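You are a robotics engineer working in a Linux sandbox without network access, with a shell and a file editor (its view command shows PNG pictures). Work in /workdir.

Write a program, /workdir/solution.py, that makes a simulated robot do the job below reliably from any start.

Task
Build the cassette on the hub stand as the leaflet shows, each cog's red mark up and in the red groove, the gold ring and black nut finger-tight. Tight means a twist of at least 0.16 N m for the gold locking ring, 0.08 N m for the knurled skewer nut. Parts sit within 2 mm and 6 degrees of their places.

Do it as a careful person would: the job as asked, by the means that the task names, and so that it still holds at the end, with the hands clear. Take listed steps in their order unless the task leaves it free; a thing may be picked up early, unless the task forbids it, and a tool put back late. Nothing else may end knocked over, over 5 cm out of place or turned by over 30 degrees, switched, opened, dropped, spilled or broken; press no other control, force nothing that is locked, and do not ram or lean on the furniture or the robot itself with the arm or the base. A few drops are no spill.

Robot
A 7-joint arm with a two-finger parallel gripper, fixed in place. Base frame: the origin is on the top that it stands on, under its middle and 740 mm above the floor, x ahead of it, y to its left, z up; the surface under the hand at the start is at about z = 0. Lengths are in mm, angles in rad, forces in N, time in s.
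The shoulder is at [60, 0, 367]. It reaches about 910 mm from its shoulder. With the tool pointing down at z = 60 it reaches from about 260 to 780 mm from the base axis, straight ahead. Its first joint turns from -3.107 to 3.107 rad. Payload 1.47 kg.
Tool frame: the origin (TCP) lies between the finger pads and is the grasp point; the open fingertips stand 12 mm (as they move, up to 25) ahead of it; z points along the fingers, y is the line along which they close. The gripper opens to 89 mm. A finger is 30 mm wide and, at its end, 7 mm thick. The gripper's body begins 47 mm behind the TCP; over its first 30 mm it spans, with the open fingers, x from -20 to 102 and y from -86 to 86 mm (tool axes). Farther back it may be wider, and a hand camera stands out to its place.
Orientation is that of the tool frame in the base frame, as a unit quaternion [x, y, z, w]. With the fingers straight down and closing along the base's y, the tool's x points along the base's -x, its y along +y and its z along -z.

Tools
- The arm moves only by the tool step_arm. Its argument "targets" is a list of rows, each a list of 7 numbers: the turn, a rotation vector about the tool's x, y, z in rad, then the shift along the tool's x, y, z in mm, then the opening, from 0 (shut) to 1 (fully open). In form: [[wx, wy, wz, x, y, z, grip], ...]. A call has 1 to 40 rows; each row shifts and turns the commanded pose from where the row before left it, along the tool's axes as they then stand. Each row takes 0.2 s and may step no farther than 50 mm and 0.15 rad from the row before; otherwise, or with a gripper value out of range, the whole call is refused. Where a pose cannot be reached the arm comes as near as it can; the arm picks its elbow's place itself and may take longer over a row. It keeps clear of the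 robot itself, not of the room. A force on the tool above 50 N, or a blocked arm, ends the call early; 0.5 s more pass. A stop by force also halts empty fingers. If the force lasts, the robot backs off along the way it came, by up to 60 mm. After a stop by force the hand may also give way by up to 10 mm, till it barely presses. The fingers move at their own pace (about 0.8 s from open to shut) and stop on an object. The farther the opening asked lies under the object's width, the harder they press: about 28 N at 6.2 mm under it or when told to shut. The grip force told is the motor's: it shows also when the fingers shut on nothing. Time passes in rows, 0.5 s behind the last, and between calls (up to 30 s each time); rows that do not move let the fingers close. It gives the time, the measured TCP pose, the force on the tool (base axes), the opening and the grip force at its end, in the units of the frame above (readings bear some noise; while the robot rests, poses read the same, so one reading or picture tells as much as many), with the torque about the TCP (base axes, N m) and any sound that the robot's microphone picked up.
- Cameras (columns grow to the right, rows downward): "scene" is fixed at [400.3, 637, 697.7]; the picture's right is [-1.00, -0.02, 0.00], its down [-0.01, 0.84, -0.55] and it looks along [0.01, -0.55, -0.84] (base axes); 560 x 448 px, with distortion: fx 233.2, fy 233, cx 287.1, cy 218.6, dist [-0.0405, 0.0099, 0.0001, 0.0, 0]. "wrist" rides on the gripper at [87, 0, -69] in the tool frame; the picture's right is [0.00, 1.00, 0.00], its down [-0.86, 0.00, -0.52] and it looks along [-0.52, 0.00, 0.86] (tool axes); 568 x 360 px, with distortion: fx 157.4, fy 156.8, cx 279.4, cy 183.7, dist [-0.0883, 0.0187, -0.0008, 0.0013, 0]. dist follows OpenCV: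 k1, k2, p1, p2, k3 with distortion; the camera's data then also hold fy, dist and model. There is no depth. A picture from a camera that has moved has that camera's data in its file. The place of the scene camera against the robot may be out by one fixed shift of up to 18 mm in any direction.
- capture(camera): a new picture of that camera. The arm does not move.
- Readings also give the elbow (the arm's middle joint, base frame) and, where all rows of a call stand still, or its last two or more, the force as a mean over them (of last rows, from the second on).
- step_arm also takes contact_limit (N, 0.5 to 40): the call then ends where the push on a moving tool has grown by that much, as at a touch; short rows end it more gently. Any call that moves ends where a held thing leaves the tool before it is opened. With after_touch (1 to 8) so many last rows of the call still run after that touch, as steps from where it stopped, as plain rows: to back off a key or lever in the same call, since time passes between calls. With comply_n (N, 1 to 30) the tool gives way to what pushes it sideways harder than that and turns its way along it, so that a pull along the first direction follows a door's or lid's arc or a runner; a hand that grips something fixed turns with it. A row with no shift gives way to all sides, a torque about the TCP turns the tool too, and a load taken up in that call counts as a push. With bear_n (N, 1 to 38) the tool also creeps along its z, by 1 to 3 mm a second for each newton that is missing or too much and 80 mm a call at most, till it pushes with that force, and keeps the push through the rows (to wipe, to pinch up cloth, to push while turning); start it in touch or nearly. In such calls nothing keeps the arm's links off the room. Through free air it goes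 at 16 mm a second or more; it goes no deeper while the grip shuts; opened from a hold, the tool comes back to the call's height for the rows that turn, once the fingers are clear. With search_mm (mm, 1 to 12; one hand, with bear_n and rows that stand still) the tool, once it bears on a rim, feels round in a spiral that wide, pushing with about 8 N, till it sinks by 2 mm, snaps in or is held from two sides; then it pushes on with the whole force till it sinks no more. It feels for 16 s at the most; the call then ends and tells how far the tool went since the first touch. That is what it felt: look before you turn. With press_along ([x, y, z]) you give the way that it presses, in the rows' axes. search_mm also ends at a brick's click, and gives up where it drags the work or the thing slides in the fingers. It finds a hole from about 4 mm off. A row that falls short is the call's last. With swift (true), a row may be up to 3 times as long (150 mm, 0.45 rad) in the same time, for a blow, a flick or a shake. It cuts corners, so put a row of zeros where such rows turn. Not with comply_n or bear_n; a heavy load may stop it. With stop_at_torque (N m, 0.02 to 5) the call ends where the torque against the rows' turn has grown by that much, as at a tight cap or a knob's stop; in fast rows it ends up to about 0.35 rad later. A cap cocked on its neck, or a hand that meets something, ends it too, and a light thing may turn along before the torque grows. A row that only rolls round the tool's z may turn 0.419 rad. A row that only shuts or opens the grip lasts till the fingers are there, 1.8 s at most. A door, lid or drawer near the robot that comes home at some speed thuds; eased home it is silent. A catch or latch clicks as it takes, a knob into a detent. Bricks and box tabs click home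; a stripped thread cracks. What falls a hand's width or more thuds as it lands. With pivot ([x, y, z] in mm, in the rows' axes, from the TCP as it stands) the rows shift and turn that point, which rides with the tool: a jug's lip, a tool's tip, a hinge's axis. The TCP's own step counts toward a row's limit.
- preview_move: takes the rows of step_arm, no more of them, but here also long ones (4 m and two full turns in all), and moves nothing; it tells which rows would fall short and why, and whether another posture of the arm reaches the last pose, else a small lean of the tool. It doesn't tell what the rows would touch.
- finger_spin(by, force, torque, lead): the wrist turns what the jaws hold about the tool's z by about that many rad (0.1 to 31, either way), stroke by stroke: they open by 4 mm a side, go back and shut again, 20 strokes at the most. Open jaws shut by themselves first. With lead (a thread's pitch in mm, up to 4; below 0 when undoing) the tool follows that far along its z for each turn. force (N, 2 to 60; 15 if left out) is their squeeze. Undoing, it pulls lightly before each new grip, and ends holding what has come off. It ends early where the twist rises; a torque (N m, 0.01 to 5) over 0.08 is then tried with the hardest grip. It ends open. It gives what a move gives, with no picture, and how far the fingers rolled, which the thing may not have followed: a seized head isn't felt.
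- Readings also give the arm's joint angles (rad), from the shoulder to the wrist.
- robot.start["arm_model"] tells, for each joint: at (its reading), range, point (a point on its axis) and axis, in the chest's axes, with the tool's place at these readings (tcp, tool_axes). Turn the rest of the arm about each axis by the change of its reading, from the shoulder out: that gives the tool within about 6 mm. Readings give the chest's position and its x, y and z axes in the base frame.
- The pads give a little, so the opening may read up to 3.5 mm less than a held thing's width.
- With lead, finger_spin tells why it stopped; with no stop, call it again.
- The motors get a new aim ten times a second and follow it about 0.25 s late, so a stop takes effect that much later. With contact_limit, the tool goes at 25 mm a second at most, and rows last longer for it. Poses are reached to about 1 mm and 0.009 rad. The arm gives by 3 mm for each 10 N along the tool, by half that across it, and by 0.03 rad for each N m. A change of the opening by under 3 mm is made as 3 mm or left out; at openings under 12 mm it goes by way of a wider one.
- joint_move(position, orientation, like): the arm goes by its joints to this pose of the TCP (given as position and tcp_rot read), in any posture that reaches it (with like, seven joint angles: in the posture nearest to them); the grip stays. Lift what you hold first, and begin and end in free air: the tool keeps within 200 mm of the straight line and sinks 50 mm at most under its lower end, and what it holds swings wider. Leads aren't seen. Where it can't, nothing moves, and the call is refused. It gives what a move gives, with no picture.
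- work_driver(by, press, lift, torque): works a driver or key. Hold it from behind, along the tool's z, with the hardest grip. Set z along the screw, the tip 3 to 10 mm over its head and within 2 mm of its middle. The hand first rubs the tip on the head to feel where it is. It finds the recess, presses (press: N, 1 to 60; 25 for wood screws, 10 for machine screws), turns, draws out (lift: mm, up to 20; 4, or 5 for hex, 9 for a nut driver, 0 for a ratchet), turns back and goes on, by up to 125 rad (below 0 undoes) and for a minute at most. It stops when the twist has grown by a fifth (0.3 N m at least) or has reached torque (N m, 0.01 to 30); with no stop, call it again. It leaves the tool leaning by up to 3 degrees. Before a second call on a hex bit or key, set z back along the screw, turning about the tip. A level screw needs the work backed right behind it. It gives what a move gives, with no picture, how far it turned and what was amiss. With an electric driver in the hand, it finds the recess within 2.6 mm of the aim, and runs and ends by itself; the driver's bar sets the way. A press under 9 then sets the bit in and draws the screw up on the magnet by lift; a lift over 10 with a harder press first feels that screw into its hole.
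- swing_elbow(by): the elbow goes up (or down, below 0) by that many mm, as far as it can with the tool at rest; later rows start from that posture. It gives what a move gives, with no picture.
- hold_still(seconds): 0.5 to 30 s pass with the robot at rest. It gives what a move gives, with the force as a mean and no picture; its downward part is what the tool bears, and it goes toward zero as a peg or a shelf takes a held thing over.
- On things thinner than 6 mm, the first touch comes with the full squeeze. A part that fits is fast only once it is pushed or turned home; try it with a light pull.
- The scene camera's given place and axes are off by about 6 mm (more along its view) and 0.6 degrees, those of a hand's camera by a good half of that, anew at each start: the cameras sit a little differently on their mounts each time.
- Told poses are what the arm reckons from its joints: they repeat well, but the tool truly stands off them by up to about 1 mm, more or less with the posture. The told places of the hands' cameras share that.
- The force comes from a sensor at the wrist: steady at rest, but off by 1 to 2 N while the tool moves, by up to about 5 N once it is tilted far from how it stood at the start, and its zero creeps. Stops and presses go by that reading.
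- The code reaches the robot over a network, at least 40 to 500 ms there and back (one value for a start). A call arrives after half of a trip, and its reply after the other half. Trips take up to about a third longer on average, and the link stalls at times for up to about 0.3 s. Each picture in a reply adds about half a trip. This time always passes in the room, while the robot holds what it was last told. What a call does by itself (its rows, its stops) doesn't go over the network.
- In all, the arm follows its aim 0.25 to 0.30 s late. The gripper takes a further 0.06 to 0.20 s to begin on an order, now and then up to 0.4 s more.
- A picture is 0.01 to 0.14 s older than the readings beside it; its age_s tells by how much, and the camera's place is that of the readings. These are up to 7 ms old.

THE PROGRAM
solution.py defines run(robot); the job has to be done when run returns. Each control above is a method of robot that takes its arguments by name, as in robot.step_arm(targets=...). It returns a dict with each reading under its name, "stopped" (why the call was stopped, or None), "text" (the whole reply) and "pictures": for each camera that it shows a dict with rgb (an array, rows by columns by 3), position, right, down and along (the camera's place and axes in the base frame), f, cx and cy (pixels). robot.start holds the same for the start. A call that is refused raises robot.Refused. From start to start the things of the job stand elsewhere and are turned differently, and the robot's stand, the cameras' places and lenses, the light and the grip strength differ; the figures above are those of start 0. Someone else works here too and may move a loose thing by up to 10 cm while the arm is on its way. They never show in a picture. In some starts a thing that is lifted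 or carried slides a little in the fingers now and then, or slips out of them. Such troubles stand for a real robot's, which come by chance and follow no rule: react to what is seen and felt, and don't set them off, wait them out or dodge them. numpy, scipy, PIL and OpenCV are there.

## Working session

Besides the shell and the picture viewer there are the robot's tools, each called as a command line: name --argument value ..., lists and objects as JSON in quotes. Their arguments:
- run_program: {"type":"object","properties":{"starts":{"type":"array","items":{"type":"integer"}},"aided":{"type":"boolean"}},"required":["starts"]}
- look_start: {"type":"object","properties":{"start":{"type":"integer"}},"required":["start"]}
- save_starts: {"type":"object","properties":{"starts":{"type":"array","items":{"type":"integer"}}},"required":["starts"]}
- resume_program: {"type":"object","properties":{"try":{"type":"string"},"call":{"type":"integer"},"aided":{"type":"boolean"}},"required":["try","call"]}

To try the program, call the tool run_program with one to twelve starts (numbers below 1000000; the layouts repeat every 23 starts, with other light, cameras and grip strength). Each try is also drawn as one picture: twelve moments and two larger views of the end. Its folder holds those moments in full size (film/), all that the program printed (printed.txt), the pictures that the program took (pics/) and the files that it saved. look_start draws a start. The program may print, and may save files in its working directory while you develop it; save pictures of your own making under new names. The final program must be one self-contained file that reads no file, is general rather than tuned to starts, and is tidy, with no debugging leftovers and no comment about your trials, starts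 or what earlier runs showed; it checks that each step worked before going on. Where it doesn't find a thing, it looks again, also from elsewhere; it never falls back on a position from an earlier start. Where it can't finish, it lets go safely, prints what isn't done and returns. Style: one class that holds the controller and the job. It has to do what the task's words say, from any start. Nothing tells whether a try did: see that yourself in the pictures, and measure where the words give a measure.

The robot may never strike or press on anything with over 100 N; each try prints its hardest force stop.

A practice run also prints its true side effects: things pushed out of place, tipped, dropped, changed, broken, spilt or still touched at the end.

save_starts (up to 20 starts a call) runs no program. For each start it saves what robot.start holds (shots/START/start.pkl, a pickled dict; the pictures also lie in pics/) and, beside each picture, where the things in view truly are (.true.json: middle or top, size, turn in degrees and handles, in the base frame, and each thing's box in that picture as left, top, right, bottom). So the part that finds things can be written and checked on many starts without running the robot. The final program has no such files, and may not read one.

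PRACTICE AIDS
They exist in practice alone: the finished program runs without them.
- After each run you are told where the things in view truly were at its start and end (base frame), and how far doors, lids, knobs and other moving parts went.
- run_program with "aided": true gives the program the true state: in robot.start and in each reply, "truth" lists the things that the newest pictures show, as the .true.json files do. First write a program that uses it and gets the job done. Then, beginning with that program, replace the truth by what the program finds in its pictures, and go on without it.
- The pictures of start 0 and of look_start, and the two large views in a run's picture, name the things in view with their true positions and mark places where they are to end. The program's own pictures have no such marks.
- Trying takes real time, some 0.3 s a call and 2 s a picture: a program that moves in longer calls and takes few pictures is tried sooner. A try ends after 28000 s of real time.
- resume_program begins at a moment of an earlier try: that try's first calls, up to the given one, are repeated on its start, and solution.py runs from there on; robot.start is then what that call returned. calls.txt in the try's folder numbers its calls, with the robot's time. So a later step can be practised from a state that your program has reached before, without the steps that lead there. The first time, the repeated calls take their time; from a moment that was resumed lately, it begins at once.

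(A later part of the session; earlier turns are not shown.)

```bash
cd /workdir && ls && wc -l dev/main.py && cp dev/main.py dev/main_v11.py && cp dev/main.py solution.py && sed -n 1,420p dev/main.py
```

```text
__pycache__
dev
log.txt
pics
runs
shots
solution.py
start0
states.pkl
tmp
1195 dev/main.py
"""Build a bicycle cassette on the hub stand.

All places are in the frame of the kit's board: the origin lies on the table under the
middle spacer peg, x runs along the row of pegs, y points to the hub and z is up.
Lengths are in mm and angles in degrees unless a name says otherwise.
"""
from contextlib import suppress
from itertools import product
from types import SimpleNamespace

import cv2
import numpy as np
from scipy.ndimage import gaussian_filter1d, map_coordinates
from scipy.optimize import least_squares
from scipy.spatial.transform import Rotation

X, Y, Z = np.eye(3)
FLAT = np.eye(3)
FULL_OPENING = 88.9
WRIST_END = 2.8

BOARD_TOP, STAND_TOP = 12.0, 20.0
PEGS = np.array([[x, 0.0, 23.5] for x in range(-234, 235, 78)])
SPARE_PEG = PEGS[2]
HUB = np.array([0.0, 191.9, 0.0])
SEAT, RIM, SKEWER_TOP, CLEAR = 126.3, 163.0, 188.0, 240.0
LOOKOUT = np.array([0.0, 80.0, 260.0])
VIEWPOINTS = ((130, 90), (165, 160), (70, 40))
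STACK_PITCH, THREAD_PITCH = 4.7, 1.0
RING_TORQUE, NUT_TORQUE = 0.16, 0.08
# teeth: middle of the cog in the kit, width, turn of its mark
COGS = {32: ((205, 252, 78.4), 133, -5), 28: ((-205, 252, 70), 117, -5),
        24: ((205, 205, 62.3), 101, -5), 21: ((-205, 205, 56), 89, -5),
        18: ((-205, 158, 50.3), 77, -5), 16: ((205, 158, 46), 68.6, -5),
        14: ((200, 80, 21), 60, -25), 12: ((-200, 80, 24), 52, 40)}
# rounded boxes: x, y, half length, half width, rounding, top
HOLDERS = [(200, 80, 0, 0, 30, 26), (-200, 80, 0, 0, 26, 26), (-95, 70, 0, 0, 20, 30),
           *((x, 0, 0, 0, 21, 26) for x in PEGS[:, 0]),
           *((x, y, 42, 7, 0, 34) for x in (205, -205) for y in (158, 205, 252))]
LEAFLET = [(0, y + 200, 400, 0, 200, top) for y, top in ((290, 45), (333, 75), (350, 100), (365, 270))]
FIXTURES = [(0, 122.5, 298, 153.5, 0, BOARD_TOP), (0, HUB[1], 70, 70, 0, STAND_TOP),
            (0, HUB[1], 0, 0, 67, 140), (0, HUB[1], 0, 0, 45, SKEWER_TOP), *LEAFLET, *HOLDERS]


def vec(*values):
    return np.array(values, float)


def norm(v):
    return np.linalg.norm(v, axis=-1)


def rot(axis, degrees):
    return Rotation.from_rotvec(np.radians(degrees) * np.array(axis) / norm(axis)).as_matrix()


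def rotvec(matrix):
    return Rotation.from_matrix(matrix).as_rotvec()


def heading(v):
    return np.degrees(np.arctan2(v[1], v[0]))


def wrap(degrees):
    return (degrees + 180) % 360 - 180


def down(yaw, pitch=0):
    """Tool axes with the fingers down and the camera toward yaw; pitch 90 lays them level."""
    return rot(Z, yaw) @ rot(X, 180 - pitch)


def at_height(point, z):
    return vec(point[0], point[1], z)


def upright(turn):
    """Axes of a cog that stands in a rack with its mark to the front."""
    return rot(Y, turn) @ rot([0, -1, 1], 180)


def fingertip(gap):
    """How far the fingertips stand ahead of the tool's origin."""
    return np.interp(gap, (20, 41, 62, 89), (25.5, 24.2, 20.8, 12.5))


def box_distance(boxes, points):
    """Level distance from each rounded box to each point."""
    boxes = np.reshape(boxes, (-1,) + (1,) * (points.ndim - 1) + (6,))
    beyond = abs(points[..., :2] - boxes[..., :2]) - boxes[..., 2:4]
    return norm(np.maximum(beyond, 0)) + np.minimum(beyond.max(-1), 0) - boxes[..., 4]


def ground(places, radius=0):
    """Height of the hub's stand, the board or the table under things of this radius."""
    board, stand = box_distance(FIXTURES[:2], places) <= radius
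    return np.where(stand, STAND_TOP, BOARD_TOP * board)


def lies_flush(part):
    return part.middle[2] - ground(part.middle) < 2


def make_part(name, kind, middle, width, foot, depth, under=0.0, teeth=0, turn=0.0, lean=0):
    """A part of the kit.

    The fingers grip it round its middle, which lies foot above its underside and depth ahead of
    the tool's origin, with the tool leaning by lean. Under is the top of the cog fitted before it.
    An inverted cog lies on its mark. A lost part has to be looked for; barred lists the yaws at
    which the hand could not get to it.
    """
    axes = upright(turn) if teeth > 14 else rot(Z, turn)
    return SimpleNamespace(name=name, kind=kind, middle=vec(*middle), axes=axes, home=vec(*middle), home_axes=axes,
                           width=width, foot=foot, depth=depth, under=under, teeth=teeth, lean=lean,
                           racked=teeth > 14, inverted=False, lost=kind == "nut", misses=0, barred=[])


def kit():
    """The parts in the order of the leaflet."""
    parts = []
    for index, (teeth, (middle, width, turn)) in enumerate(COGS.items()):
        under = SEAT + index * STACK_PITCH
        if teeth > 12:
            parts.append(make_part(f"spacer {index + 1}", "spacer", PEGS[index], 41, 1.5,
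                                   20.3 if teeth == 14 else 17.5, under, lean=6 if index else -3))
        foot, depth = (4, 18.6) if teeth == 12 else (1, fingertip(width) - (4.5 if teeth == 14 else 6.5))
        parts.append(make_part(f"the {teeth}-tooth cog", "cog", middle, width, foot, depth, under, teeth, turn))
    return parts + [make_part("the gold ring", "ring", (-95, 70, 28), 39, 8, 18.5),
                    make_part("the skewer nut", "nut", HUB, 19, 10, 20)]


def spokes(count, phase=0):
    angles = np.radians(phase + np.arange(count) * 360 / count)
    return np.c_[np.cos(angles), np.sin(angles), np.zeros(count)]


def grid(reach, step):
    """Level offsets on a square grid, shaped (n, 1, 3)."""
    line = np.arange(-reach, reach + 1e-6, step)
    return np.stack(np.meshgrid(line, line, [0.0]), -1).reshape(-1, 1, 3)


def make_view(picture, fit, wrist=True):
    """A picture with its camera in the board's frame; fit = camera mount error, board pose."""
    mount = fit[:6] * wrist
    axes = np.array([picture["right"], picture["down"], picture["along"]], float).T
    board = rot(Z, fit[8])
    place = picture["position"] + axes @ mount[:3] - vec(fit[6], fit[7], 0)
    return SimpleNamespace(
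        rgb=picture["rgb"], wrist=wrist, at=place @ board, dist=picture["dist"],
        axes=board.T @ axes @ Rotation.from_rotvec(mount[3:]).as_matrix(),
        f=vec(picture["f"], picture["fy"]), c=vec(picture["cx"], picture["cy"]))


def project(view, points):
    q = (points - view.at) @ view.axes
    depth = np.maximum(q[..., 2], 1e-3)
    x, y = q[..., 0] / depth, q[..., 1] / depth
    k1, k2, p1, p2, k3 = view.dist
    r = x * x + y * y
    gain = 1 + r * (k1 + r * (k2 + r * k3))
    return np.stack([x * gain + 2 * p1 * x * y + p2 * (r + 2 * x * x),
                     y * gain + 2 * p2 * x * y + p1 * (r + 2 * y * y)], -1) * view.f + view.c


def sample(image, view, points):
    pixels = np.clip(project(view, points), -1, 1000)
    return map_coordinates(image, [pixels[..., 1], pixels[..., 0]], order=1, mode="nearest")


def in_sight(view, points):
    """Which points lie in the picture and are not hidden by the gripper."""
    q = (points - view.at) @ view.axes
    u, v = np.moveaxis(project(view, points), -1, 0)
    rows, columns = view.rgb.shape[:2]
    seen = (q[..., 2] > 0.35 * norm(q)) & (u > 4) & (u < columns - 5) & (v > 4) & (v < rows - 5)
    if view.wrist:
        aside, below = abs(u - view.c[0]), v - view.c[1] - 20
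        seen &= (below < 78) & ((below < 0) | (aside < 52) | (aside > 95 + below))
    return seen


def channel(view, index):
    return np.log(view.rgb[..., index].astype(np.float32) + 25)


def blur(image, sigma):
    return cv2.GaussianBlur(image, (0, 0), sigma)


def detail(image, sigma):
    return blur(image, sigma) - blur(image, 2.3 * sigma)


def tint(view):
    """Brightness and warmth of a picture as one complex image."""
    return blur(channel(view, 1), 0.6) + 2j * blur(channel(view, 0) - channel(view, 2), 0.9)


def bench_places(step, height):
    """A grid of places this far above the board and the table round it."""
    x, y = np.meshgrid(np.arange(-340.0, 341, step), np.arange(-118.0, 309, step))
    places = np.stack([x, y, 0 * x], -1)
    places[..., 2] = height + ground(places, 7)
    return places


def best_places(places, score, least, apart):
    """Places where the score peaks, the best first."""
    score = score.astype(np.float32)
    peaks = (score > least) & (score == cv2.dilate(score, np.ones((apart, apart))))
    return places[peaks][np.argsort(-score[peaks])]


def band_mean(image, inner, outer):
    """Mean of the image over a ring around each pixel."""
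    line = np.arange(-int(outer), int(outer) + 1)
    radius = np.hypot(*np.meshgrid(line, line))
    kernel = ((radius >= inner) & (radius <= outer)).astype(np.float32)
    return cv2.filter2D(image, -1, kernel / kernel.sum())


class CassetteBuilder:
    """Moves the arm in the board's frame and builds the cassette with it."""

    def __init__(self, robot):
        self.robot = robot
        self.model = robot.start.get("arm_model")
        self.reply = robot.start
        self.set_frame(np.zeros(9))
        self.opening = min(self.gap, FULL_OPENING)
        self.held_at, self.held_axes = np.zeros(3), FLAT
        self.way_back = []
        self.first_view = None
        self.floor = 0.0
        self.left = kit()

    # ------------------------------------------------------------------ motion

    def set_frame(self, fit):
        self.fit = fit
        self.origin, self.board = vec(fit[6], fit[7], 0), rot(Z, fit[8])
        self.read(self.reply)
        self.aim = (self.p, self.axes)

    def read(self, reply):
        self.reply = reply
        self.p = (reply["position"] - self.origin) @ self.board
        self.axes = self.board.T @ Rotation.from_quat(reply["tcp_rot"]).as_matrix()
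        self.force = vec(*reply.get("mean force", reply["force"])) @ self.board
        self.twist = reply["wrist_torque"][2]
        self.gap = reply["finger_gap"]
        self.joints = vec(*reply["joint angles"])

    def row(self, turn=(0, 0, 0), shift=(0, 0, 0)):
        return [*map(float, turn), *map(float, shift), self.opening / FULL_OPENING]

    def send(self, rows, **options):
        """Run rows; tell whether they ended early."""
        for first in range(0, len(rows), 40):
            self.read(self.robot.step_arm(targets=rows[first:first + 40], **options))
            if self.reply["stopped"] or "out of reach" in self.reply["text"]:
                self.aim = (self.p, self.axes)
                return True
        return False

    def follow(self, legs, **options):
        """Go along legs (place, axes, mm per row); tell whether that ended early."""
        rows = []
        for place, axes, step in legs:
            start, start_axes = self.aim
            turn, shift = rotvec(start_axes.T @ axes), place - start
            count = max(1, int(np.ceil(max(norm(shift) / step, norm(turn) / 0.14) - 1e-6)))
            for k in range(count):
                now = start_axes @ Rotation.from_rotvec(turn * k / count).as_matrix()
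                rows.append(self.row(turn / count, shift @ now / count))
            self.aim = (vec(*place), axes)
        return self.send(rows, **options)

    def glide(self, *legs):
        if self.follow(legs):
            raise RuntimeError(self.reply["stopped"] or "a place is out of reach")

    def feel(self, place, axes, step, limit):
        """Move until something is touched; tell whether it was."""
        touched = self.follow([(place, axes, step)], contact_limit=limit)
        if touched and "arm was blocked" in self.reply["text"]:
            # A stretched wrist may hold the arm up without a touch.
            touched = self.follow([(place, axes, step / 2)], contact_limit=limit)
        if touched and "left the tool" in self.reply["text"]:
            raise RuntimeError(self.reply["stopped"])
        return touched

    def arrive(self, *legs):
        """Glide to a pose in free air and take out any drift of the commanded pose."""
        self.glide(*legs)
        place, axes = self.aim
        if norm(self.p - place) > 1.3 or norm(rotvec(self.axes.T @ axes)) > 0.012:
            self.aim = (self.p, self.axes)
            self.glide((place, axes, 10))

    def settle(self, place, axes):
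        """Take out what the play of the joints has left of the way to a pose."""
        for _ in range(3):
            if norm(self.p - place) > 1.2 or abs(self.p[2] - place[2]) > 0.7:
                self.glide((self.aim[0] + 0.7 * (place - self.p), axes, 5))

    def grip(self, opening):
        self.opening = float(opening)
        self.send([self.row()])

    def forward(self, joints):
        """Tool pose and joint axes in the base frame for these joint angles."""
        turn, shift, lines = np.eye(3), vec(*self.reply["chest position"]), []
        for angle, zero, axis, point in zip(joints, *(self.model[k] for k in ("at", "axis", "point"))):
            lines.append((turn @ axis, turn @ point + shift))
            step = rot(axis, np.degrees(angle - zero))
            shift = shift + turn @ (point - step @ point)
            turn = turn @ step
        directions, points = np.swapaxes(lines, 0, 1)
        return (turn @ self.model["tcp"] + shift, turn @ np.transpose(self.model["tool_axes"]),
                directions, points)

    def posture(self, place, axes):
        """Elbow-up joint angles for a pose."""
        place, axes = self.origin + self.board @ place, self.board @ axes
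        bearing = heading(place - 250 * axes[:, 2] - 60 * X)
        if axes[2, 2] < -0.5:
            ideal = vec(np.radians(bearing), 0.1, 0, 2, 0, 1,
                        np.radians(wrap(bearing - heading(axes[:, 0]))))
        else:
            ideal = vec(np.radians(bearing), 0.9, 0, 1.56, 1.15, 1.9, 2.2)
        low, high = np.transpose(self.model["range"])
        joints = ideal
        for k in range(40):
            tip, tool, directions, points = self.forward(joints)
            error = np.r_[(place - tip) / 300, rotvec(axes @ tool.T)]
            jacobian = np.r_[np.cross(directions, tip - points).T / 300, directions.T]
            inverse = jacobian.T @ np.linalg.inv(jacobian @ jacobian.T + 1e-3 * np.eye(6))
            step = inverse @ error + 0.2 * (k < 25) * (np.eye(7) - inverse @ jacobian) @ (ideal - joints)
            joints = np.clip(joints + step / max(1, abs(step).max() / 0.3), low + 0.05, high - 0.05)
        return joints

    def jump(self, place, axes):
        """Go to a pose by the joints, which also sets the elbow upright, or else in a straight line."""
        try:
            self.read(self.robot.joint_move(
                position=(self.origin + self.board @ place).tolist(),
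                orientation=Rotation.from_matrix(self.board @ axes).as_quat().tolist(),
                like=self.posture(place, axes).tolist()))
        except self.robot.Refused:
            self.arrive((place, axes, 30))
        self.aim = (place, axes)
        if self.reply["stopped"]:
            self.aim = (self.p, self.axes)
            raise RuntimeError(self.reply["stopped"])

    # ------------------------------------------------------------------ vision

    def picture(self, camera="wrist"):
        return self.robot.capture(camera=camera)["pictures"][camera]

    def look(self):
        return make_view(self.picture(), self.fit)

    @staticmethod
    def spot_board(picture, wrist):
        """(score, x, y, yaw) of the row of spacers that has the blue stand beside it."""
        view = make_view(picture, np.zeros(9), wrist)
        places = (vec(300, 0, PEGS[0, 2]) + grid(800, 2)).reshape(801, 801, 3)
        red = channel(view, 0)
        blueness = channel(view, 2) - red
        plan = sample(red, view, places)
        inside, band, outside = (band_mean(plan, *r) for r in ((0, 6.5), (8.5, 10.5), (12.5, 15.5)))
        ring = (np.minimum(inside, outside) - band) * in_sight(view, places)
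        rings = best_places(places, ring, 0.11, 15)[:60]
        best = (0, 0, 0, 0)
        for first, second in np.argwhere(abs(norm(rings[:, None] - rings) - 156) < 9):
            for k in range(5):
                row = rings[first] + np.outer(np.arange(7) - k, rings[second] - rings[first]) / 2
                distance = norm(row[:, None] - rings)
                hit = distance.min(1) < 9
                if hit.sum() < 4:
                    continue
                along, middle = np.polyfit(PEGS[hit, 0], rings[distance.argmin(1)[hit]], 1)
                board = rot(Z, heading(along))
                stand = middle + (HUB + grid(55, 11)[:, 0]) @ board.T
                wood = np.median(sample(blueness, view, middle + (PEGS[:-1] * X + [39, 25, 0]) @ board.T))
                blue = np.mean((sample(blueness, view, stand) > wood + 0.3) & in_sight(view, stand))
                if blue > 0.1:
                    best = max(best, (hit.sum() + 2 * blue, *middle[:2], heading(along)))
        return best

    @staticmethod
    def spot_disc(view, image, middle, radius, reach):
        """Middle of a level disc that is brighter in the image than what surrounds it."""
        rays = spokes(60)
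        pixel = norm(middle - view.at) / view.f[0]
        tries = middle + grid(reach, 0.75)
        contrast = (sample(image, view, tries + rays * (radius - pixel))
                    - sample(image, view, tries + rays * (radius + pixel)))
        middle = tries[contrast.mean(1).argmax(), 0]
        across = np.linspace(-2.5, 2.5, 41) * pixel
        terms = np.c_[rays[:, :2], np.ones(60)]
        for _ in range(2):
            profile = sample(image, view, middle + rays[:, None] * (radius + across)[:, None])
            edge = -gaussian_filter1d(profile, 5, axis=1, order=1, mode="nearest")
            edge = np.maximum(edge - 0.6 * edge.max(1, keepdims=True), 0)
            strength = edge.sum(1) + 1e-9
            offset = edge @ across / strength
            weight = trust = np.minimum(strength / np.median(strength), 1)
            for _ in range(4):
                change = np.linalg.lstsq(terms * weight[:, None], offset * weight, rcond=None)[0]
                weight = trust / np.hypot(1, (terms @ change - offset) * 4 / pixel)
            middle = middle + at_height(change, 0)
        return middle

    @staticmethod
    def spot_spoke_holes(view, reach):
```

```bash
cd /workdir && sed -n 420,860p dev/main.py
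```

```text
    def spot_spoke_holes(view, reach):
        """Pairs (place, pixel) for the bright spoke holes in the hub's flange."""
        holes = at_height(HUB, 118) + spokes(16) * 26.3
        seen = in_sight(view, holes)
        for z in (122, 135, 148, RIM):
            crossing = holes + (view.at - holes) * (z - 118) / (view.at[2] - 118)
            seen &= norm((crossing - HUB)[:, :2]) > 22
        holes = holes[seen]
        if len(holes) < 4:
            return []
        spots = detail(channel(view, 1), 0.7)
        tries = holes + grid(reach, 0.4)
        tries = tries[np.minimum(sample(spots, view, tries), 0.15).mean(1).argmax()] + grid(1.5, 0.15)
        value = sample(spots, view, tries)
        weight = np.maximum(value - 0.6 * value.max(0), 1e-9)[..., None]
        found = project(view, (weight * tries).sum(0) / weight.sum(0))
        return [pair for pair, peak in zip(zip(holes, found), value.max(0)) if peak > 0.02]

    def adjust(self, pictures):
        """Fit the camera's mount and the board's pose to the pegs and spoke holes seen."""
        fit = self.fit
        for peg_reach, hole_reach in ((18, 0), (4, 6), (1.5, 1.5)):
            marks = []
            for picture in pictures:
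                view = make_view(picture, fit)
                pairs = [(peg, project(view, self.spot_disc(view, channel(view, 0), peg, 15.7, peg_reach)))
                         for peg in PEGS + Z / 2 if in_sight(view, peg + spokes(12) * (17 + peg_reach)).all()
                         and view.at[2] - peg[2] > 0.7 * norm(view.at - peg)]
                if hole_reach and view.at[2] > CLEAR:
                    pairs += self.spot_spoke_holes(view, hole_reach)
                if pairs:
                    marks.append((picture, *map(np.array, zip(*pairs))))

            def misses(trial):
                return np.concatenate([trial[:3] / 40, trial[3:6] * 12] + [
                    (project(make_view(picture, trial), places) - pixels).ravel()
                    for picture, places, pixels in marks])

            fit = least_squares(misses, fit, loss="soft_l1", f_scale=0.3, x_scale="jac").x
        left = abs(misses(fit))
        return fit, len(left) > 60 and np.median(left) < 0.3

    def survey(self):
        """Find the board, then measure it and the hand camera closely."""
        start = self.robot.start["pictures"]
        found = max(self.spot_board(start[name], name == "wrist") for name in ("scene", "wrist"))
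        for bearing in (0, 35, -35, 70, -70):
            if found[0] < 6:
                self.set_frame(np.zeros(9))
                self.jump(rot(Z, bearing) @ vec(520, 0, 380), down(bearing))
                found = max(self.spot_board(self.picture(name), name == "wrist") for name in ("scene", "wrist"))
            if found[0] < 6:
                continue
            self.set_frame(np.r_[np.zeros(6), found[1:]])
            self.jump(vec(0, 60, 320), down(-90))
            self.glide((vec(0, 110, 240), down(-90), 45))
            pictures = [self.picture()]
            found = self.spot_board(pictures[0], True)
            if found[0] < 6:
                continue
            self.set_frame(np.r_[np.zeros(6), found[1:]])
            for *way, yaw in (((0, 190, 228), -10), ((0, 190, 228), 70),
                              ((0, 60, 215), (0, 20, 110), 70), ((0, 40, 110), 0)):
                self.glide(*((vec(*place), down(yaw), 45) for place in way))
                pictures.append(self.picture())
            fit, sound = self.adjust(pictures)
            if sound:
                self.set_frame(fit)
                return
            self.glide((at_height(self.p, 320), self.axes, 45))
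            found = (0,)
        raise RuntimeError("the kit was not found")

    @staticmethod
    def board_move(first, view):
        """Shift and turn (x, y, yaw) of the board between two views."""
        places = vec(0, 120, BOARD_TOP) + grid(306, 3)[:, 0]
        near = box_distance([*HOLDERS, (0, 300, 330, 170, 0, 0)], places).min(0) < 12
        stand = (box_distance(FIXTURES[1], places)[0] < 12) & (places[:, 1] < 175)
        places = places[in_sight(first, places) & (ground(places, 8) > 0) & (stand | ~near)]
        move = None
        for sigma in (5, 2.5, 1):
            was, image = sample(detail(channel(first, 0), sigma), first, places), detail(channel(view, 0), sigma)
            if move is None:
                shifts = grid(110, 10)
                move = shifts[(sample(image, view, places[::9] + shifts) @ was[::9]).argmax(), 0]
            move = least_squares(lambda m: sample(image, view, places @ rot(Z, -m[2]) + at_height(m, 0)) - was,
                                 move, loss="cauchy", f_scale=0.02, x_scale="jac", xtol=1e-3).x
        return move

    def track(self):
        """Look over the board and follow it if it has been moved."""
        for _ in range(3):
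            self.jump(LOOKOUT, down(-90))
            self.grip(FULL_OPENING)
            view = self.look()
            self.first_view = self.first_view or view
            x, y, yaw = self.board_move(self.first_view, view)
            moved = np.hypot(x, y) + 4 * abs(yaw)
            if moved > 1:
                self.set_frame(self.fit + [0, 0, 0, 0, 0, 0, *self.board @ (x, y, yaw)])
            if moved < 8:
                self.jump(LOOKOUT, down(0))
                return
        raise RuntimeError("the board is not where it was")

    # ---------------------------------------------------------------- handling

    def hold(self, middle, axes):
        """Note how the part lies in the fingers, which have centred it between them."""
        self.held_at = (middle - self.p) @ self.axes * [1, 0, 1]
        self.held_axes = self.aim[1].T @ axes

    def over_hub(self, x, y, z, axes=FLAT):
        """Tool pose that puts the held part at this pose against the hub's axis."""
        tool = axes @ self.held_axes.T
        return HUB + [x, y, z] - tool @ self.held_at, tool

    def part(self):
        """Where the held part is, against the hub's axis."""
        return self.p + self.axes @ self.held_at - HUB

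    def holding(self):
        return self.gap - self.opening > (3.5 if self.opening else 0.7)

    def crowding(self, part, place, axes):
        """By how many mm the open hand at this pose comes too near what stands on the bench."""
        half = part.width / 2 + 5
        hand = np.array([(x, side * y, z) for side in (1, -1) for xs, ys, z in (
            ((-15, 0, 15), (half, half + 8), fingertip(2 * half)), ((-15, 15), (half + 14,), 8),
            ((-20, 20), (half + 38,), -30), ((-20, 0, 20), (min(half + 58, 86),), -42),
            ((-24, 24), (0, 45), -47), ((50, 80, 108), (0, 18), -60), ((-55,), (0, 22), -82), ((-32, 32), (48,), -82))
            for x in xs for y in ys]) @ axes.T + place
        hand[:, 2] = np.maximum(hand[:, 2], ground(part.middle))
        boxes = np.array(FIXTURES + [(*cog.middle[:2], cog.width / 2, 2, 0, cog.middle[2] + cog.width / 2)
                                     for cog in self.left if cog.racked])
        boxes = boxes[norm(boxes[:, :2] - part.middle[:2]) > 4]
        margin = np.where(norm(hand - part.middle) > 65, 8, 3)
        return ((margin - box_distance(boxes, hand)) * (boxes[:, 5:] > hand[:, 2])).max(1, initial=0).sum()

    def edge_grasp(self, part):
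        """Tool pose that takes a lying part by its edges, clear of other things, and its turn on the part."""
        grasps = []
        corners = np.array([(x, y * part.width, fingertip(part.width)) for x in (-15, 15) for y in (-0.6, 0.6)])
        stances = product(range(-18, 28, 3), (0, 5, -5, 10, -10))
        if lies_flush(part):
            # The fingertips ride over so low an edge; only their corners get a hold on it.
            stances = [(lean, (-15 if part.teeth else -12.5) * np.sign(lean)) for lean in (-21, -15, 15, 21, 27)]
        for spin, (lean, shift) in product(wrap(90 + np.linspace(0, 360, part.teeth or 36, endpoint=False)), stances):
            axes = part.axes @ down(spin) @ rot(Y, lean)
            place = part.middle - axes @ [shift, 0, part.depth]
            tips = place + corners @ axes.T
            sunk = max(0, *(ground(tips) - tips[:, 2]))
            place = place + sunk * Z
            yaw, last_yaw = heading(axes[:, 0]), abs(spin) if part.teeth else 0
            cost = (abs(lean - part.lean) / 5 + (shift / 5) ** 2 + (abs(yaw) + last_yaw / 2) / 70
                    + 30 * abs(axes[2, 1]) + 20 * (last_yaw > 145 or abs(yaw) > 172)
                    + 8 * max(0, sunk + part.depth - corners[0, 2])
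                    + 15 * sum(abs(wrap(yaw - barred)) < 25 for barred in part.barred))
            grasps.append((cost + self.crowding(part, place, axes), yaw, place, axes, spin))
        for _, yaw, place, axes, spin in sorted(grasps, key=lambda grasp: grasp[0]):
            joints = self.posture(place + 25 * Z, axes)
            if joints[3] > 0.7 and abs(joints[6]) < WRIST_END and (abs(yaw) < 90 or joints[6] * yaw < 0):
                return place, axes, spin
        raise RuntimeError("it lies out of reach")

    def inward(self, place, z):
        """A place at this height over another, drawn in to where it is within easy reach."""
        beyond = norm((self.origin + self.board @ place - 60 * X)[:2]) + z / 3 - 760
        return vec(min(place[0] - max(beyond, 0), 170), place[1], z)

    def reach_over(self, part, place, axes):
        """Come to rest at a pose above a part, by a way that clears the hub and the racks."""
        start, start_axes = self.aim
        if not part.lost:
            height = CLEAR if max(start[1], place[1]) > 85 or abs(axes[1, 0]) > 0.5 else 110
            self.arrive((self.inward(place, height), axes, 45), (place, axes, 45))
            return
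        self.glide((self.inward(start, 270), start_axes, 45))
        self.jump(self.inward(place, 270), axes)
        if self.feel(place, axes, 10, 5):
            part.barred.append(heading(axes[:, 0]))
            raise RuntimeError("the hand met something on its way down")
        self.arrive((place, axes, 45))

    def take(self, part, place, axes, thickness, spare):
        """Lower the open fingers round a part, to within spare of this place, and shut them."""
        touched = self.feel(place, axes, 4, 4)
        if touched and norm(self.p - place) > spare:
            raise RuntimeError("the fingers met something beside it")
        if touched:
            self.glide((self.p + (fingertip(thickness) - fingertip(self.gap)) * Z, axes, 4))
        elif part.kind == "cog" and not part.racked:
            self.settle(place, axes)
        while part.lost and self.opening > max(thickness + 3, 20):
            self.grip(self.opening - 3.2)
        self.grip(max(thickness - 7, 0))
        if not self.holding() or abs(self.gap - thickness) > 2.5:
            self.grip(min(self.gap + 12, FULL_OPENING))
            raise RuntimeError("the fingers did not get it")
        self.way_back = [(*self.aim, 40)]

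    def carry(self, *legs):
        self.way_back += legs[:2]
        self.glide(*legs)
        self.way_back += legs[2:]

    def nip(self, part, place, axes):
        """Take a cog that lies flush between the corners of the fingertips, which gives but a frail hold."""
        self.feel(place, axes, 3, 3)
        if norm(self.p - place) > 14:
            raise RuntimeError("the fingers met something beside it")
        while self.opening > part.width + 4:
            self.grip(self.opening - 3.8)
        self.glide((self.p + 3 * Z, axes, 4))
        self.feel(place, axes, 1, 3)
        self.grip(part.width - 2)
        self.way_back = [(*self.aim, 40)]

    def move_cog(self, part, height, middle, axes):
        """Carry the held cog at this height to another pose and let it go there."""
        start, start_axes = self.aim
        place, axes = self.over_hub(*middle - HUB, axes)
        self.carry((start + 6 * Z, start_axes, 1.5), (start + 30 * Z, start_axes, 6),
                   (self.inward(start, height), start_axes, 20), (at_height(place, height), down(0), 20))
        self.arrive((place + 22 * Z, axes, 20))
        self.feel(place, axes, 2, 2)
        if self.p[2] > place[2] + 16:
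            raise RuntimeError("there is no room to set it down")
        self.let_go(part)

    def turn_over(self, part):
        """Take the cog from the spare peg and stand it beside that, past upright, so that it tips onto it."""
        axes = down(90) @ rot(Y, 60)
        place = SPARE_PEG - axes @ [-9, 0, fingertip(part.width) - 10]
        part.middle = SPARE_PEG
        self.arrive((self.aim[0] + 35 * Z, self.aim[1], 20), (place + 35 * Z, axes, 20))
        self.take(part, place, axes, part.width, 4)
        self.hold(SPARE_PEG, FLAT)
        self.move_cog(part, 130, vec(SPARE_PEG[0], 26, BOARD_TOP + part.width / 2), rot(Z, 180) @ rot(X, -100))

    def fetch_lying(self, part):
        """Take a lying part by its edges and bring it over the skewer."""
        place, axes, spin = self.edge_grasp(part)
        self.opening = min(part.width + 11, FULL_OPENING)
        self.reach_over(part, place + 22 * Z, axes)
        place, frail = place - 5 * lies_flush(part) * Z, part.teeth and lies_flush(part)
        if frail:
            self.nip(part, place, axes)
        else:
            self.take(part, place, axes, part.width, 6)
        self.hold(part.middle, part.axes @ rot(Z, 0 if part.teeth else spin))
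        if frail or part.inverted:
            self.move_cog(part, CLEAR, SPARE_PEG, rot(Z, 90 % (360 / part.teeth) - spin))
            if part.inverted:
                self.turn_over(part)
            raise RuntimeError("it has to be taken anew")
        place, yaw = self.aim[0], heading(axes[:, 0])
        lifted = place + 30 * Z if place[1] < 85 and abs(yaw) < 30 else self.inward(place, CLEAR)
        over, last_axes = self.over_hub(0, 0, 218 + part.foot)
        self.carry((place + 9 * Z, axes, 2.3), (place + 30 * Z, axes, 11), (lifted, axes, 45),
                   (at_height((lifted + 3 * over) / 4, over[2]), rot(Z, -yaw) @ axes, 45), (over, last_axes, 30))

    def fetch_racked(self, part):
        """Pinch an upright cog by its faces, turn it mark up and bring it over the skewer."""
        distance = norm(at_height(self.origin + self.board @ part.middle, 0))
        axes = part.axes @ part.home_axes.T @ rot(Y, -np.interp(distance, (300, 345), (5, 15))) @ down(0)
        place = part.middle - axes[:, 2] * (50 if part.teeth > 18 else 49)
        up = np.cross(axes[:, 1], np.cross(Z, axes[:, 1]))
        up /= norm(up)
        self.opening = 8 + 12 * up[2] ** 3
        self.reach_over(part, place + (part.width / 2 - 15) * up, axes)
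        if up[2] < 0.96:
            # It leans on its neighbour: lift it off by its top edge to make room for a finger.
            foot, swing = part.middle - up * part.width / 2, rot(np.cross(up, Z), 15)
            self.feel(place + (part.width / 2 - 36) * up, axes, 2, 2)
            self.glide((foot + swing @ (self.p - foot), swing @ axes, 4))
            part.middle, place = (foot + swing @ (point - foot) for point in (part.middle, place))
            part.axes, axes, up = swing @ part.axes, swing @ axes, swing @ up
        self.take(part, place, axes, 2, part.width / 2 - 31)
        self.hold(part.middle, part.axes)
        place, side = self.aim[0], np.sign(place[0])
        self.carry((place + 30 * up, axes, 15), (at_height(place + 30 * up, 250), axes, 40), *(
            (*self.over_hub(*middle, rot(Y, -10) @ rot(X, pitch) @ down(yaw) @ self.held_axes), 45)
            for middle, pitch, yaw in (((side * 115, -90, 235), 15, -50), ((side * 25, -65, 255), 50, -115))),
            (*self.over_hub(0, 0, 222), 45))
        self.jump(*self.over_hub(0, 0, 212))

    def rise(self, z):
        """Lift the held part to this height, gently, since it may bind on the hub."""
        self.aim = (self.p, self.aim[1])
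        for _ in range(4):
            if not self.feel(self.p + max(z - self.part()[2], 1) * Z, self.aim[1], 3, 6):
                return
        raise RuntimeError("it is stuck on the hub")

    def put_back(self, part):
        """Return the held part to where it was taken from."""
        if norm(self.part()[:2]) < 30:
            self.rise(SKEWER_TOP + 8 + part.foot)
        (start, axes, _), (lifted, _, _), *legs = self.way_back
        place, up = part.middle - axes @ (self.held_at * [1, 0, 1]), (lifted - start) / norm(lifted - start)
        self.way_back = []
        self.arrive(*((at, turned, 30) for at, turned, _ in legs[::-1]), (place + 30 * up, axes, 30))
        if self.feel(place, axes, 3, 3) and part.racked and norm(self.p - place) > 9:
            self.search(4)
        self.grip(min(self.gap + 10, FULL_OPENING))
        self.glide((place + (25 + part.racked * part.width / 3) * up, axes, 20))

    def withdraw(self):
        """Bring the empty hand away from the work, fingers down."""
        place, axes = self.aim
        if axes[2, 2] < -0.5:
            clear = (self.inward(place, CLEAR), axes, 40)
            if self.follow([(place + 30 * Z, axes, 20), clear]):
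                self.glide(clear)
            return
        swung = rot(Z, -8) @ axes
        self.glide((place - 48 * axes[:, 2] - 20 * X, swung, 15), (vec(-50, 60, 220), swung, 45))
        self.jump(LOOKOUT, down(-90))

    # ---------------------------------------------------------------- mounting

    def feel_centre(self, z, play):
        """Touch the skewer with three sides of the part's hole; give how far off the hole was."""
        self.glide((*self.over_hub(0, 0, z), 16))
        touches = []
        for way in spokes(3, 90):
            legs = [(*self.over_hub(*way[:2] * reach, z), step) for reach, step in ((play - 6.5, 5), (play + 9, 1.8))]
            if not self.follow(legs, contact_limit=2.5) or not self.holding():
                raise RuntimeError("its hole is not round the skewer")
            touches.append(self.part()[:2])
        touches = np.array(touches)
        offset = at_height(np.linalg.solve(np.c_[2 * touches, np.ones(3)], norm(touches) ** 2), 0)
        if abs(norm(touches[0] - offset[:2]) - play) > 2.5:
            raise RuntimeError("its hole is not round the skewer")
        self.held_at = self.held_at - offset @ self.axes
        return offset

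    def feel_depth(self, part):
        """Set an edge-held part off-centre on the rim to learn how deep it sits in the fingers."""
        x, y, _ = -2.4 * self.axes[:, 1]
        rest = RIM + part.foot
        self.glide((*self.over_hub(x, y, self.part()[2]), 10), (*self.over_hub(x, y, rest + 7), 5))
        if not self.feel(*self.over_hub(x, y, rest - 7), 1.5, 2.5):
            raise RuntimeError("it did not meet the hub")
        if self.p[2] - fingertip(self.gap) < part.under + 2.8:
            raise RuntimeError("it sits too deep in the fingers")
        self.held_at = self.held_at + (rest - self.part()[2]) * self.axes[2]

    def search(self, reach):
        """Let the robot feel round for the hole while it bears on the rim."""
        self.send([self.row()] * 2, bear_n=4, search_mm=reach, press_along=(-self.axes[2]).tolist())
        self.aim = (self.p, self.axes)

    def mount_spacer(self, part):
        """Set the spacer off-centre on the rim, so that it tips, and draw it against the hub."""
        for _ in range(2):
            self.feel_centre(181, 15.2)
            self.feel_depth(part)
            self.glide((*self.over_hub(0, 2.4, RIM + 5), 5), (*self.over_hub(-2.3, 2.4, RIM + 5), 5),
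                       (*self.over_hub(-2.3, 2.4, RIM - 0.3), 2.7))
            z = self.part()[2] - 2
            self.glide((*self.over_hub(-2.3, -2.6, z), 1))
            y = self.part()[1] + 0.4
            self.glide((*self.over_hub(-2.3, y, z), 5), (*self.over_hub(3, y, z), 1.2))
            x, y, _ = self.part()
            if abs(x) < 1.3 and abs(y) < 1.3 and self.holding():
                level = rot(Y, 6)
                self.glide((*self.over_hub(x + 1.2, y, z - 2, level), 0.6),
                           (*self.over_hub(x - 0.3, y, z - 2.5, level), 1))
                self.feel(*self.over_hub(x - 0.3, y, SEAT - 2, level), 3, 2.5)
                if self.part()[2] < RIM - 0.5:
                    return
            self.rise(RIM + 9)
        raise RuntimeError("it does not go on")

    def sink(self, rest):
        """Lower the cog where it is; give how far it went under its resting height on the rim."""
        self.feel(self.p - 45 * Z, self.aim[1], 1.5 if self.part()[2] > rest - 2.8 else 4, 3)
        return rest - self.part()[2]

    def hub_twist(self):
        return self.twist + np.cross(self.p - HUB, self.force)[2] / 1000

    def engage(self, part, axes):
        """Press, search and twist a cog into the splines; tell whether they have taken it."""
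        rest, deep = RIM + part.foot, 6 if part.racked else 2.8
        self.glide((*self.over_hub(0, 0, max(self.part()[2], rest + 4), axes), 10),
                   (*self.over_hub(0, 0, rest + 4, axes), 8))
        slack = self.hub_twist()
        if not self.feel(*self.over_hub(0, 0, rest - 5, axes), 1.2, 3) or self.part()[2] < rest - 2.8:
            return self.sink(rest) > 2.8
        self.search(3)
        if norm(self.part()[:2]) > 3.5:
            return False
        if self.sink(rest) > deep:
            return True
        x, y, z = self.part()
        for twist in (1.5, 3, 4.5, 6, 3, 0, -1.5, -3, -4.5, -6):
            self.glide((*self.over_hub(x, y, z - 1.7, axes @ rot(Z, twist)), 1))
            load = self.hub_twist() - slack
            if abs(load) > 0.18:
                self.glide((*self.over_hub(x, y, z - 1.7, axes @ rot(Z, twist + 1.5 * np.sign(load))), 1))
                return self.sink(rest) > (deep if part.teeth > 18 else 2.8)
            if self.part()[2] < z - 1.2 and self.sink(rest) > deep:
                return True
        return False

    def mount_cog(self, part):
        """Centre the cog by touch and find the splines."""
        height = 183 if part.racked else 180 + part.foot
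        for attempt, turn in enumerate((0, 0, 5, -5)):
            offset = self.feel_centre(height, 14.5)
            if norm(offset) > 2.9:
                x, y, _ = offset + self.feel_centre(height, 14.5)
                if part.racked and attempt == 0:
                    # A cog that has slid aside in the pinch has turned about the pads.
                    self.held_axes = self.held_axes @ rot(Z, np.degrees((x + 0.09 * y) / (15 + part.width / 3.3)))
            if not part.racked:
                self.feel_depth(part)
            if self.engage(part, rot(X, -4 if part.racked and part.teeth == 16 else 0) @ rot(Z, turn)):
                return
            self.rise(RIM + part.foot + 8)
        raise RuntimeError("it does not go on")

    def mount_ring(self, part):
        self.feel_centre(186, 9)
        self.glide((*self.over_hub(0, 0, 186), 10), (*self.over_hub(0, 0, 181), 5))
        if not self.feel(*self.over_hub(0, 0, 163), 1.5, 3):
            raise RuntimeError("it did not meet the hub")

    def mount_nut(self, part):
        rest = SKEWER_TOP + part.foot
        self.arrive((*self.over_hub(0, 0, rest + 8), 12))
        self.feel(*self.over_hub(0, 0, rest - 18), 1.5, 2.5)
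        if abs(self.part()[2] - (rest - 8)) > 1.5:
            self.search(7)
        place, axes = self.p, self.aim[1]
        for way in (X, -X):
            if not self.feel(place + 6 * way + Z, axes, 1.5, 2.5):
```

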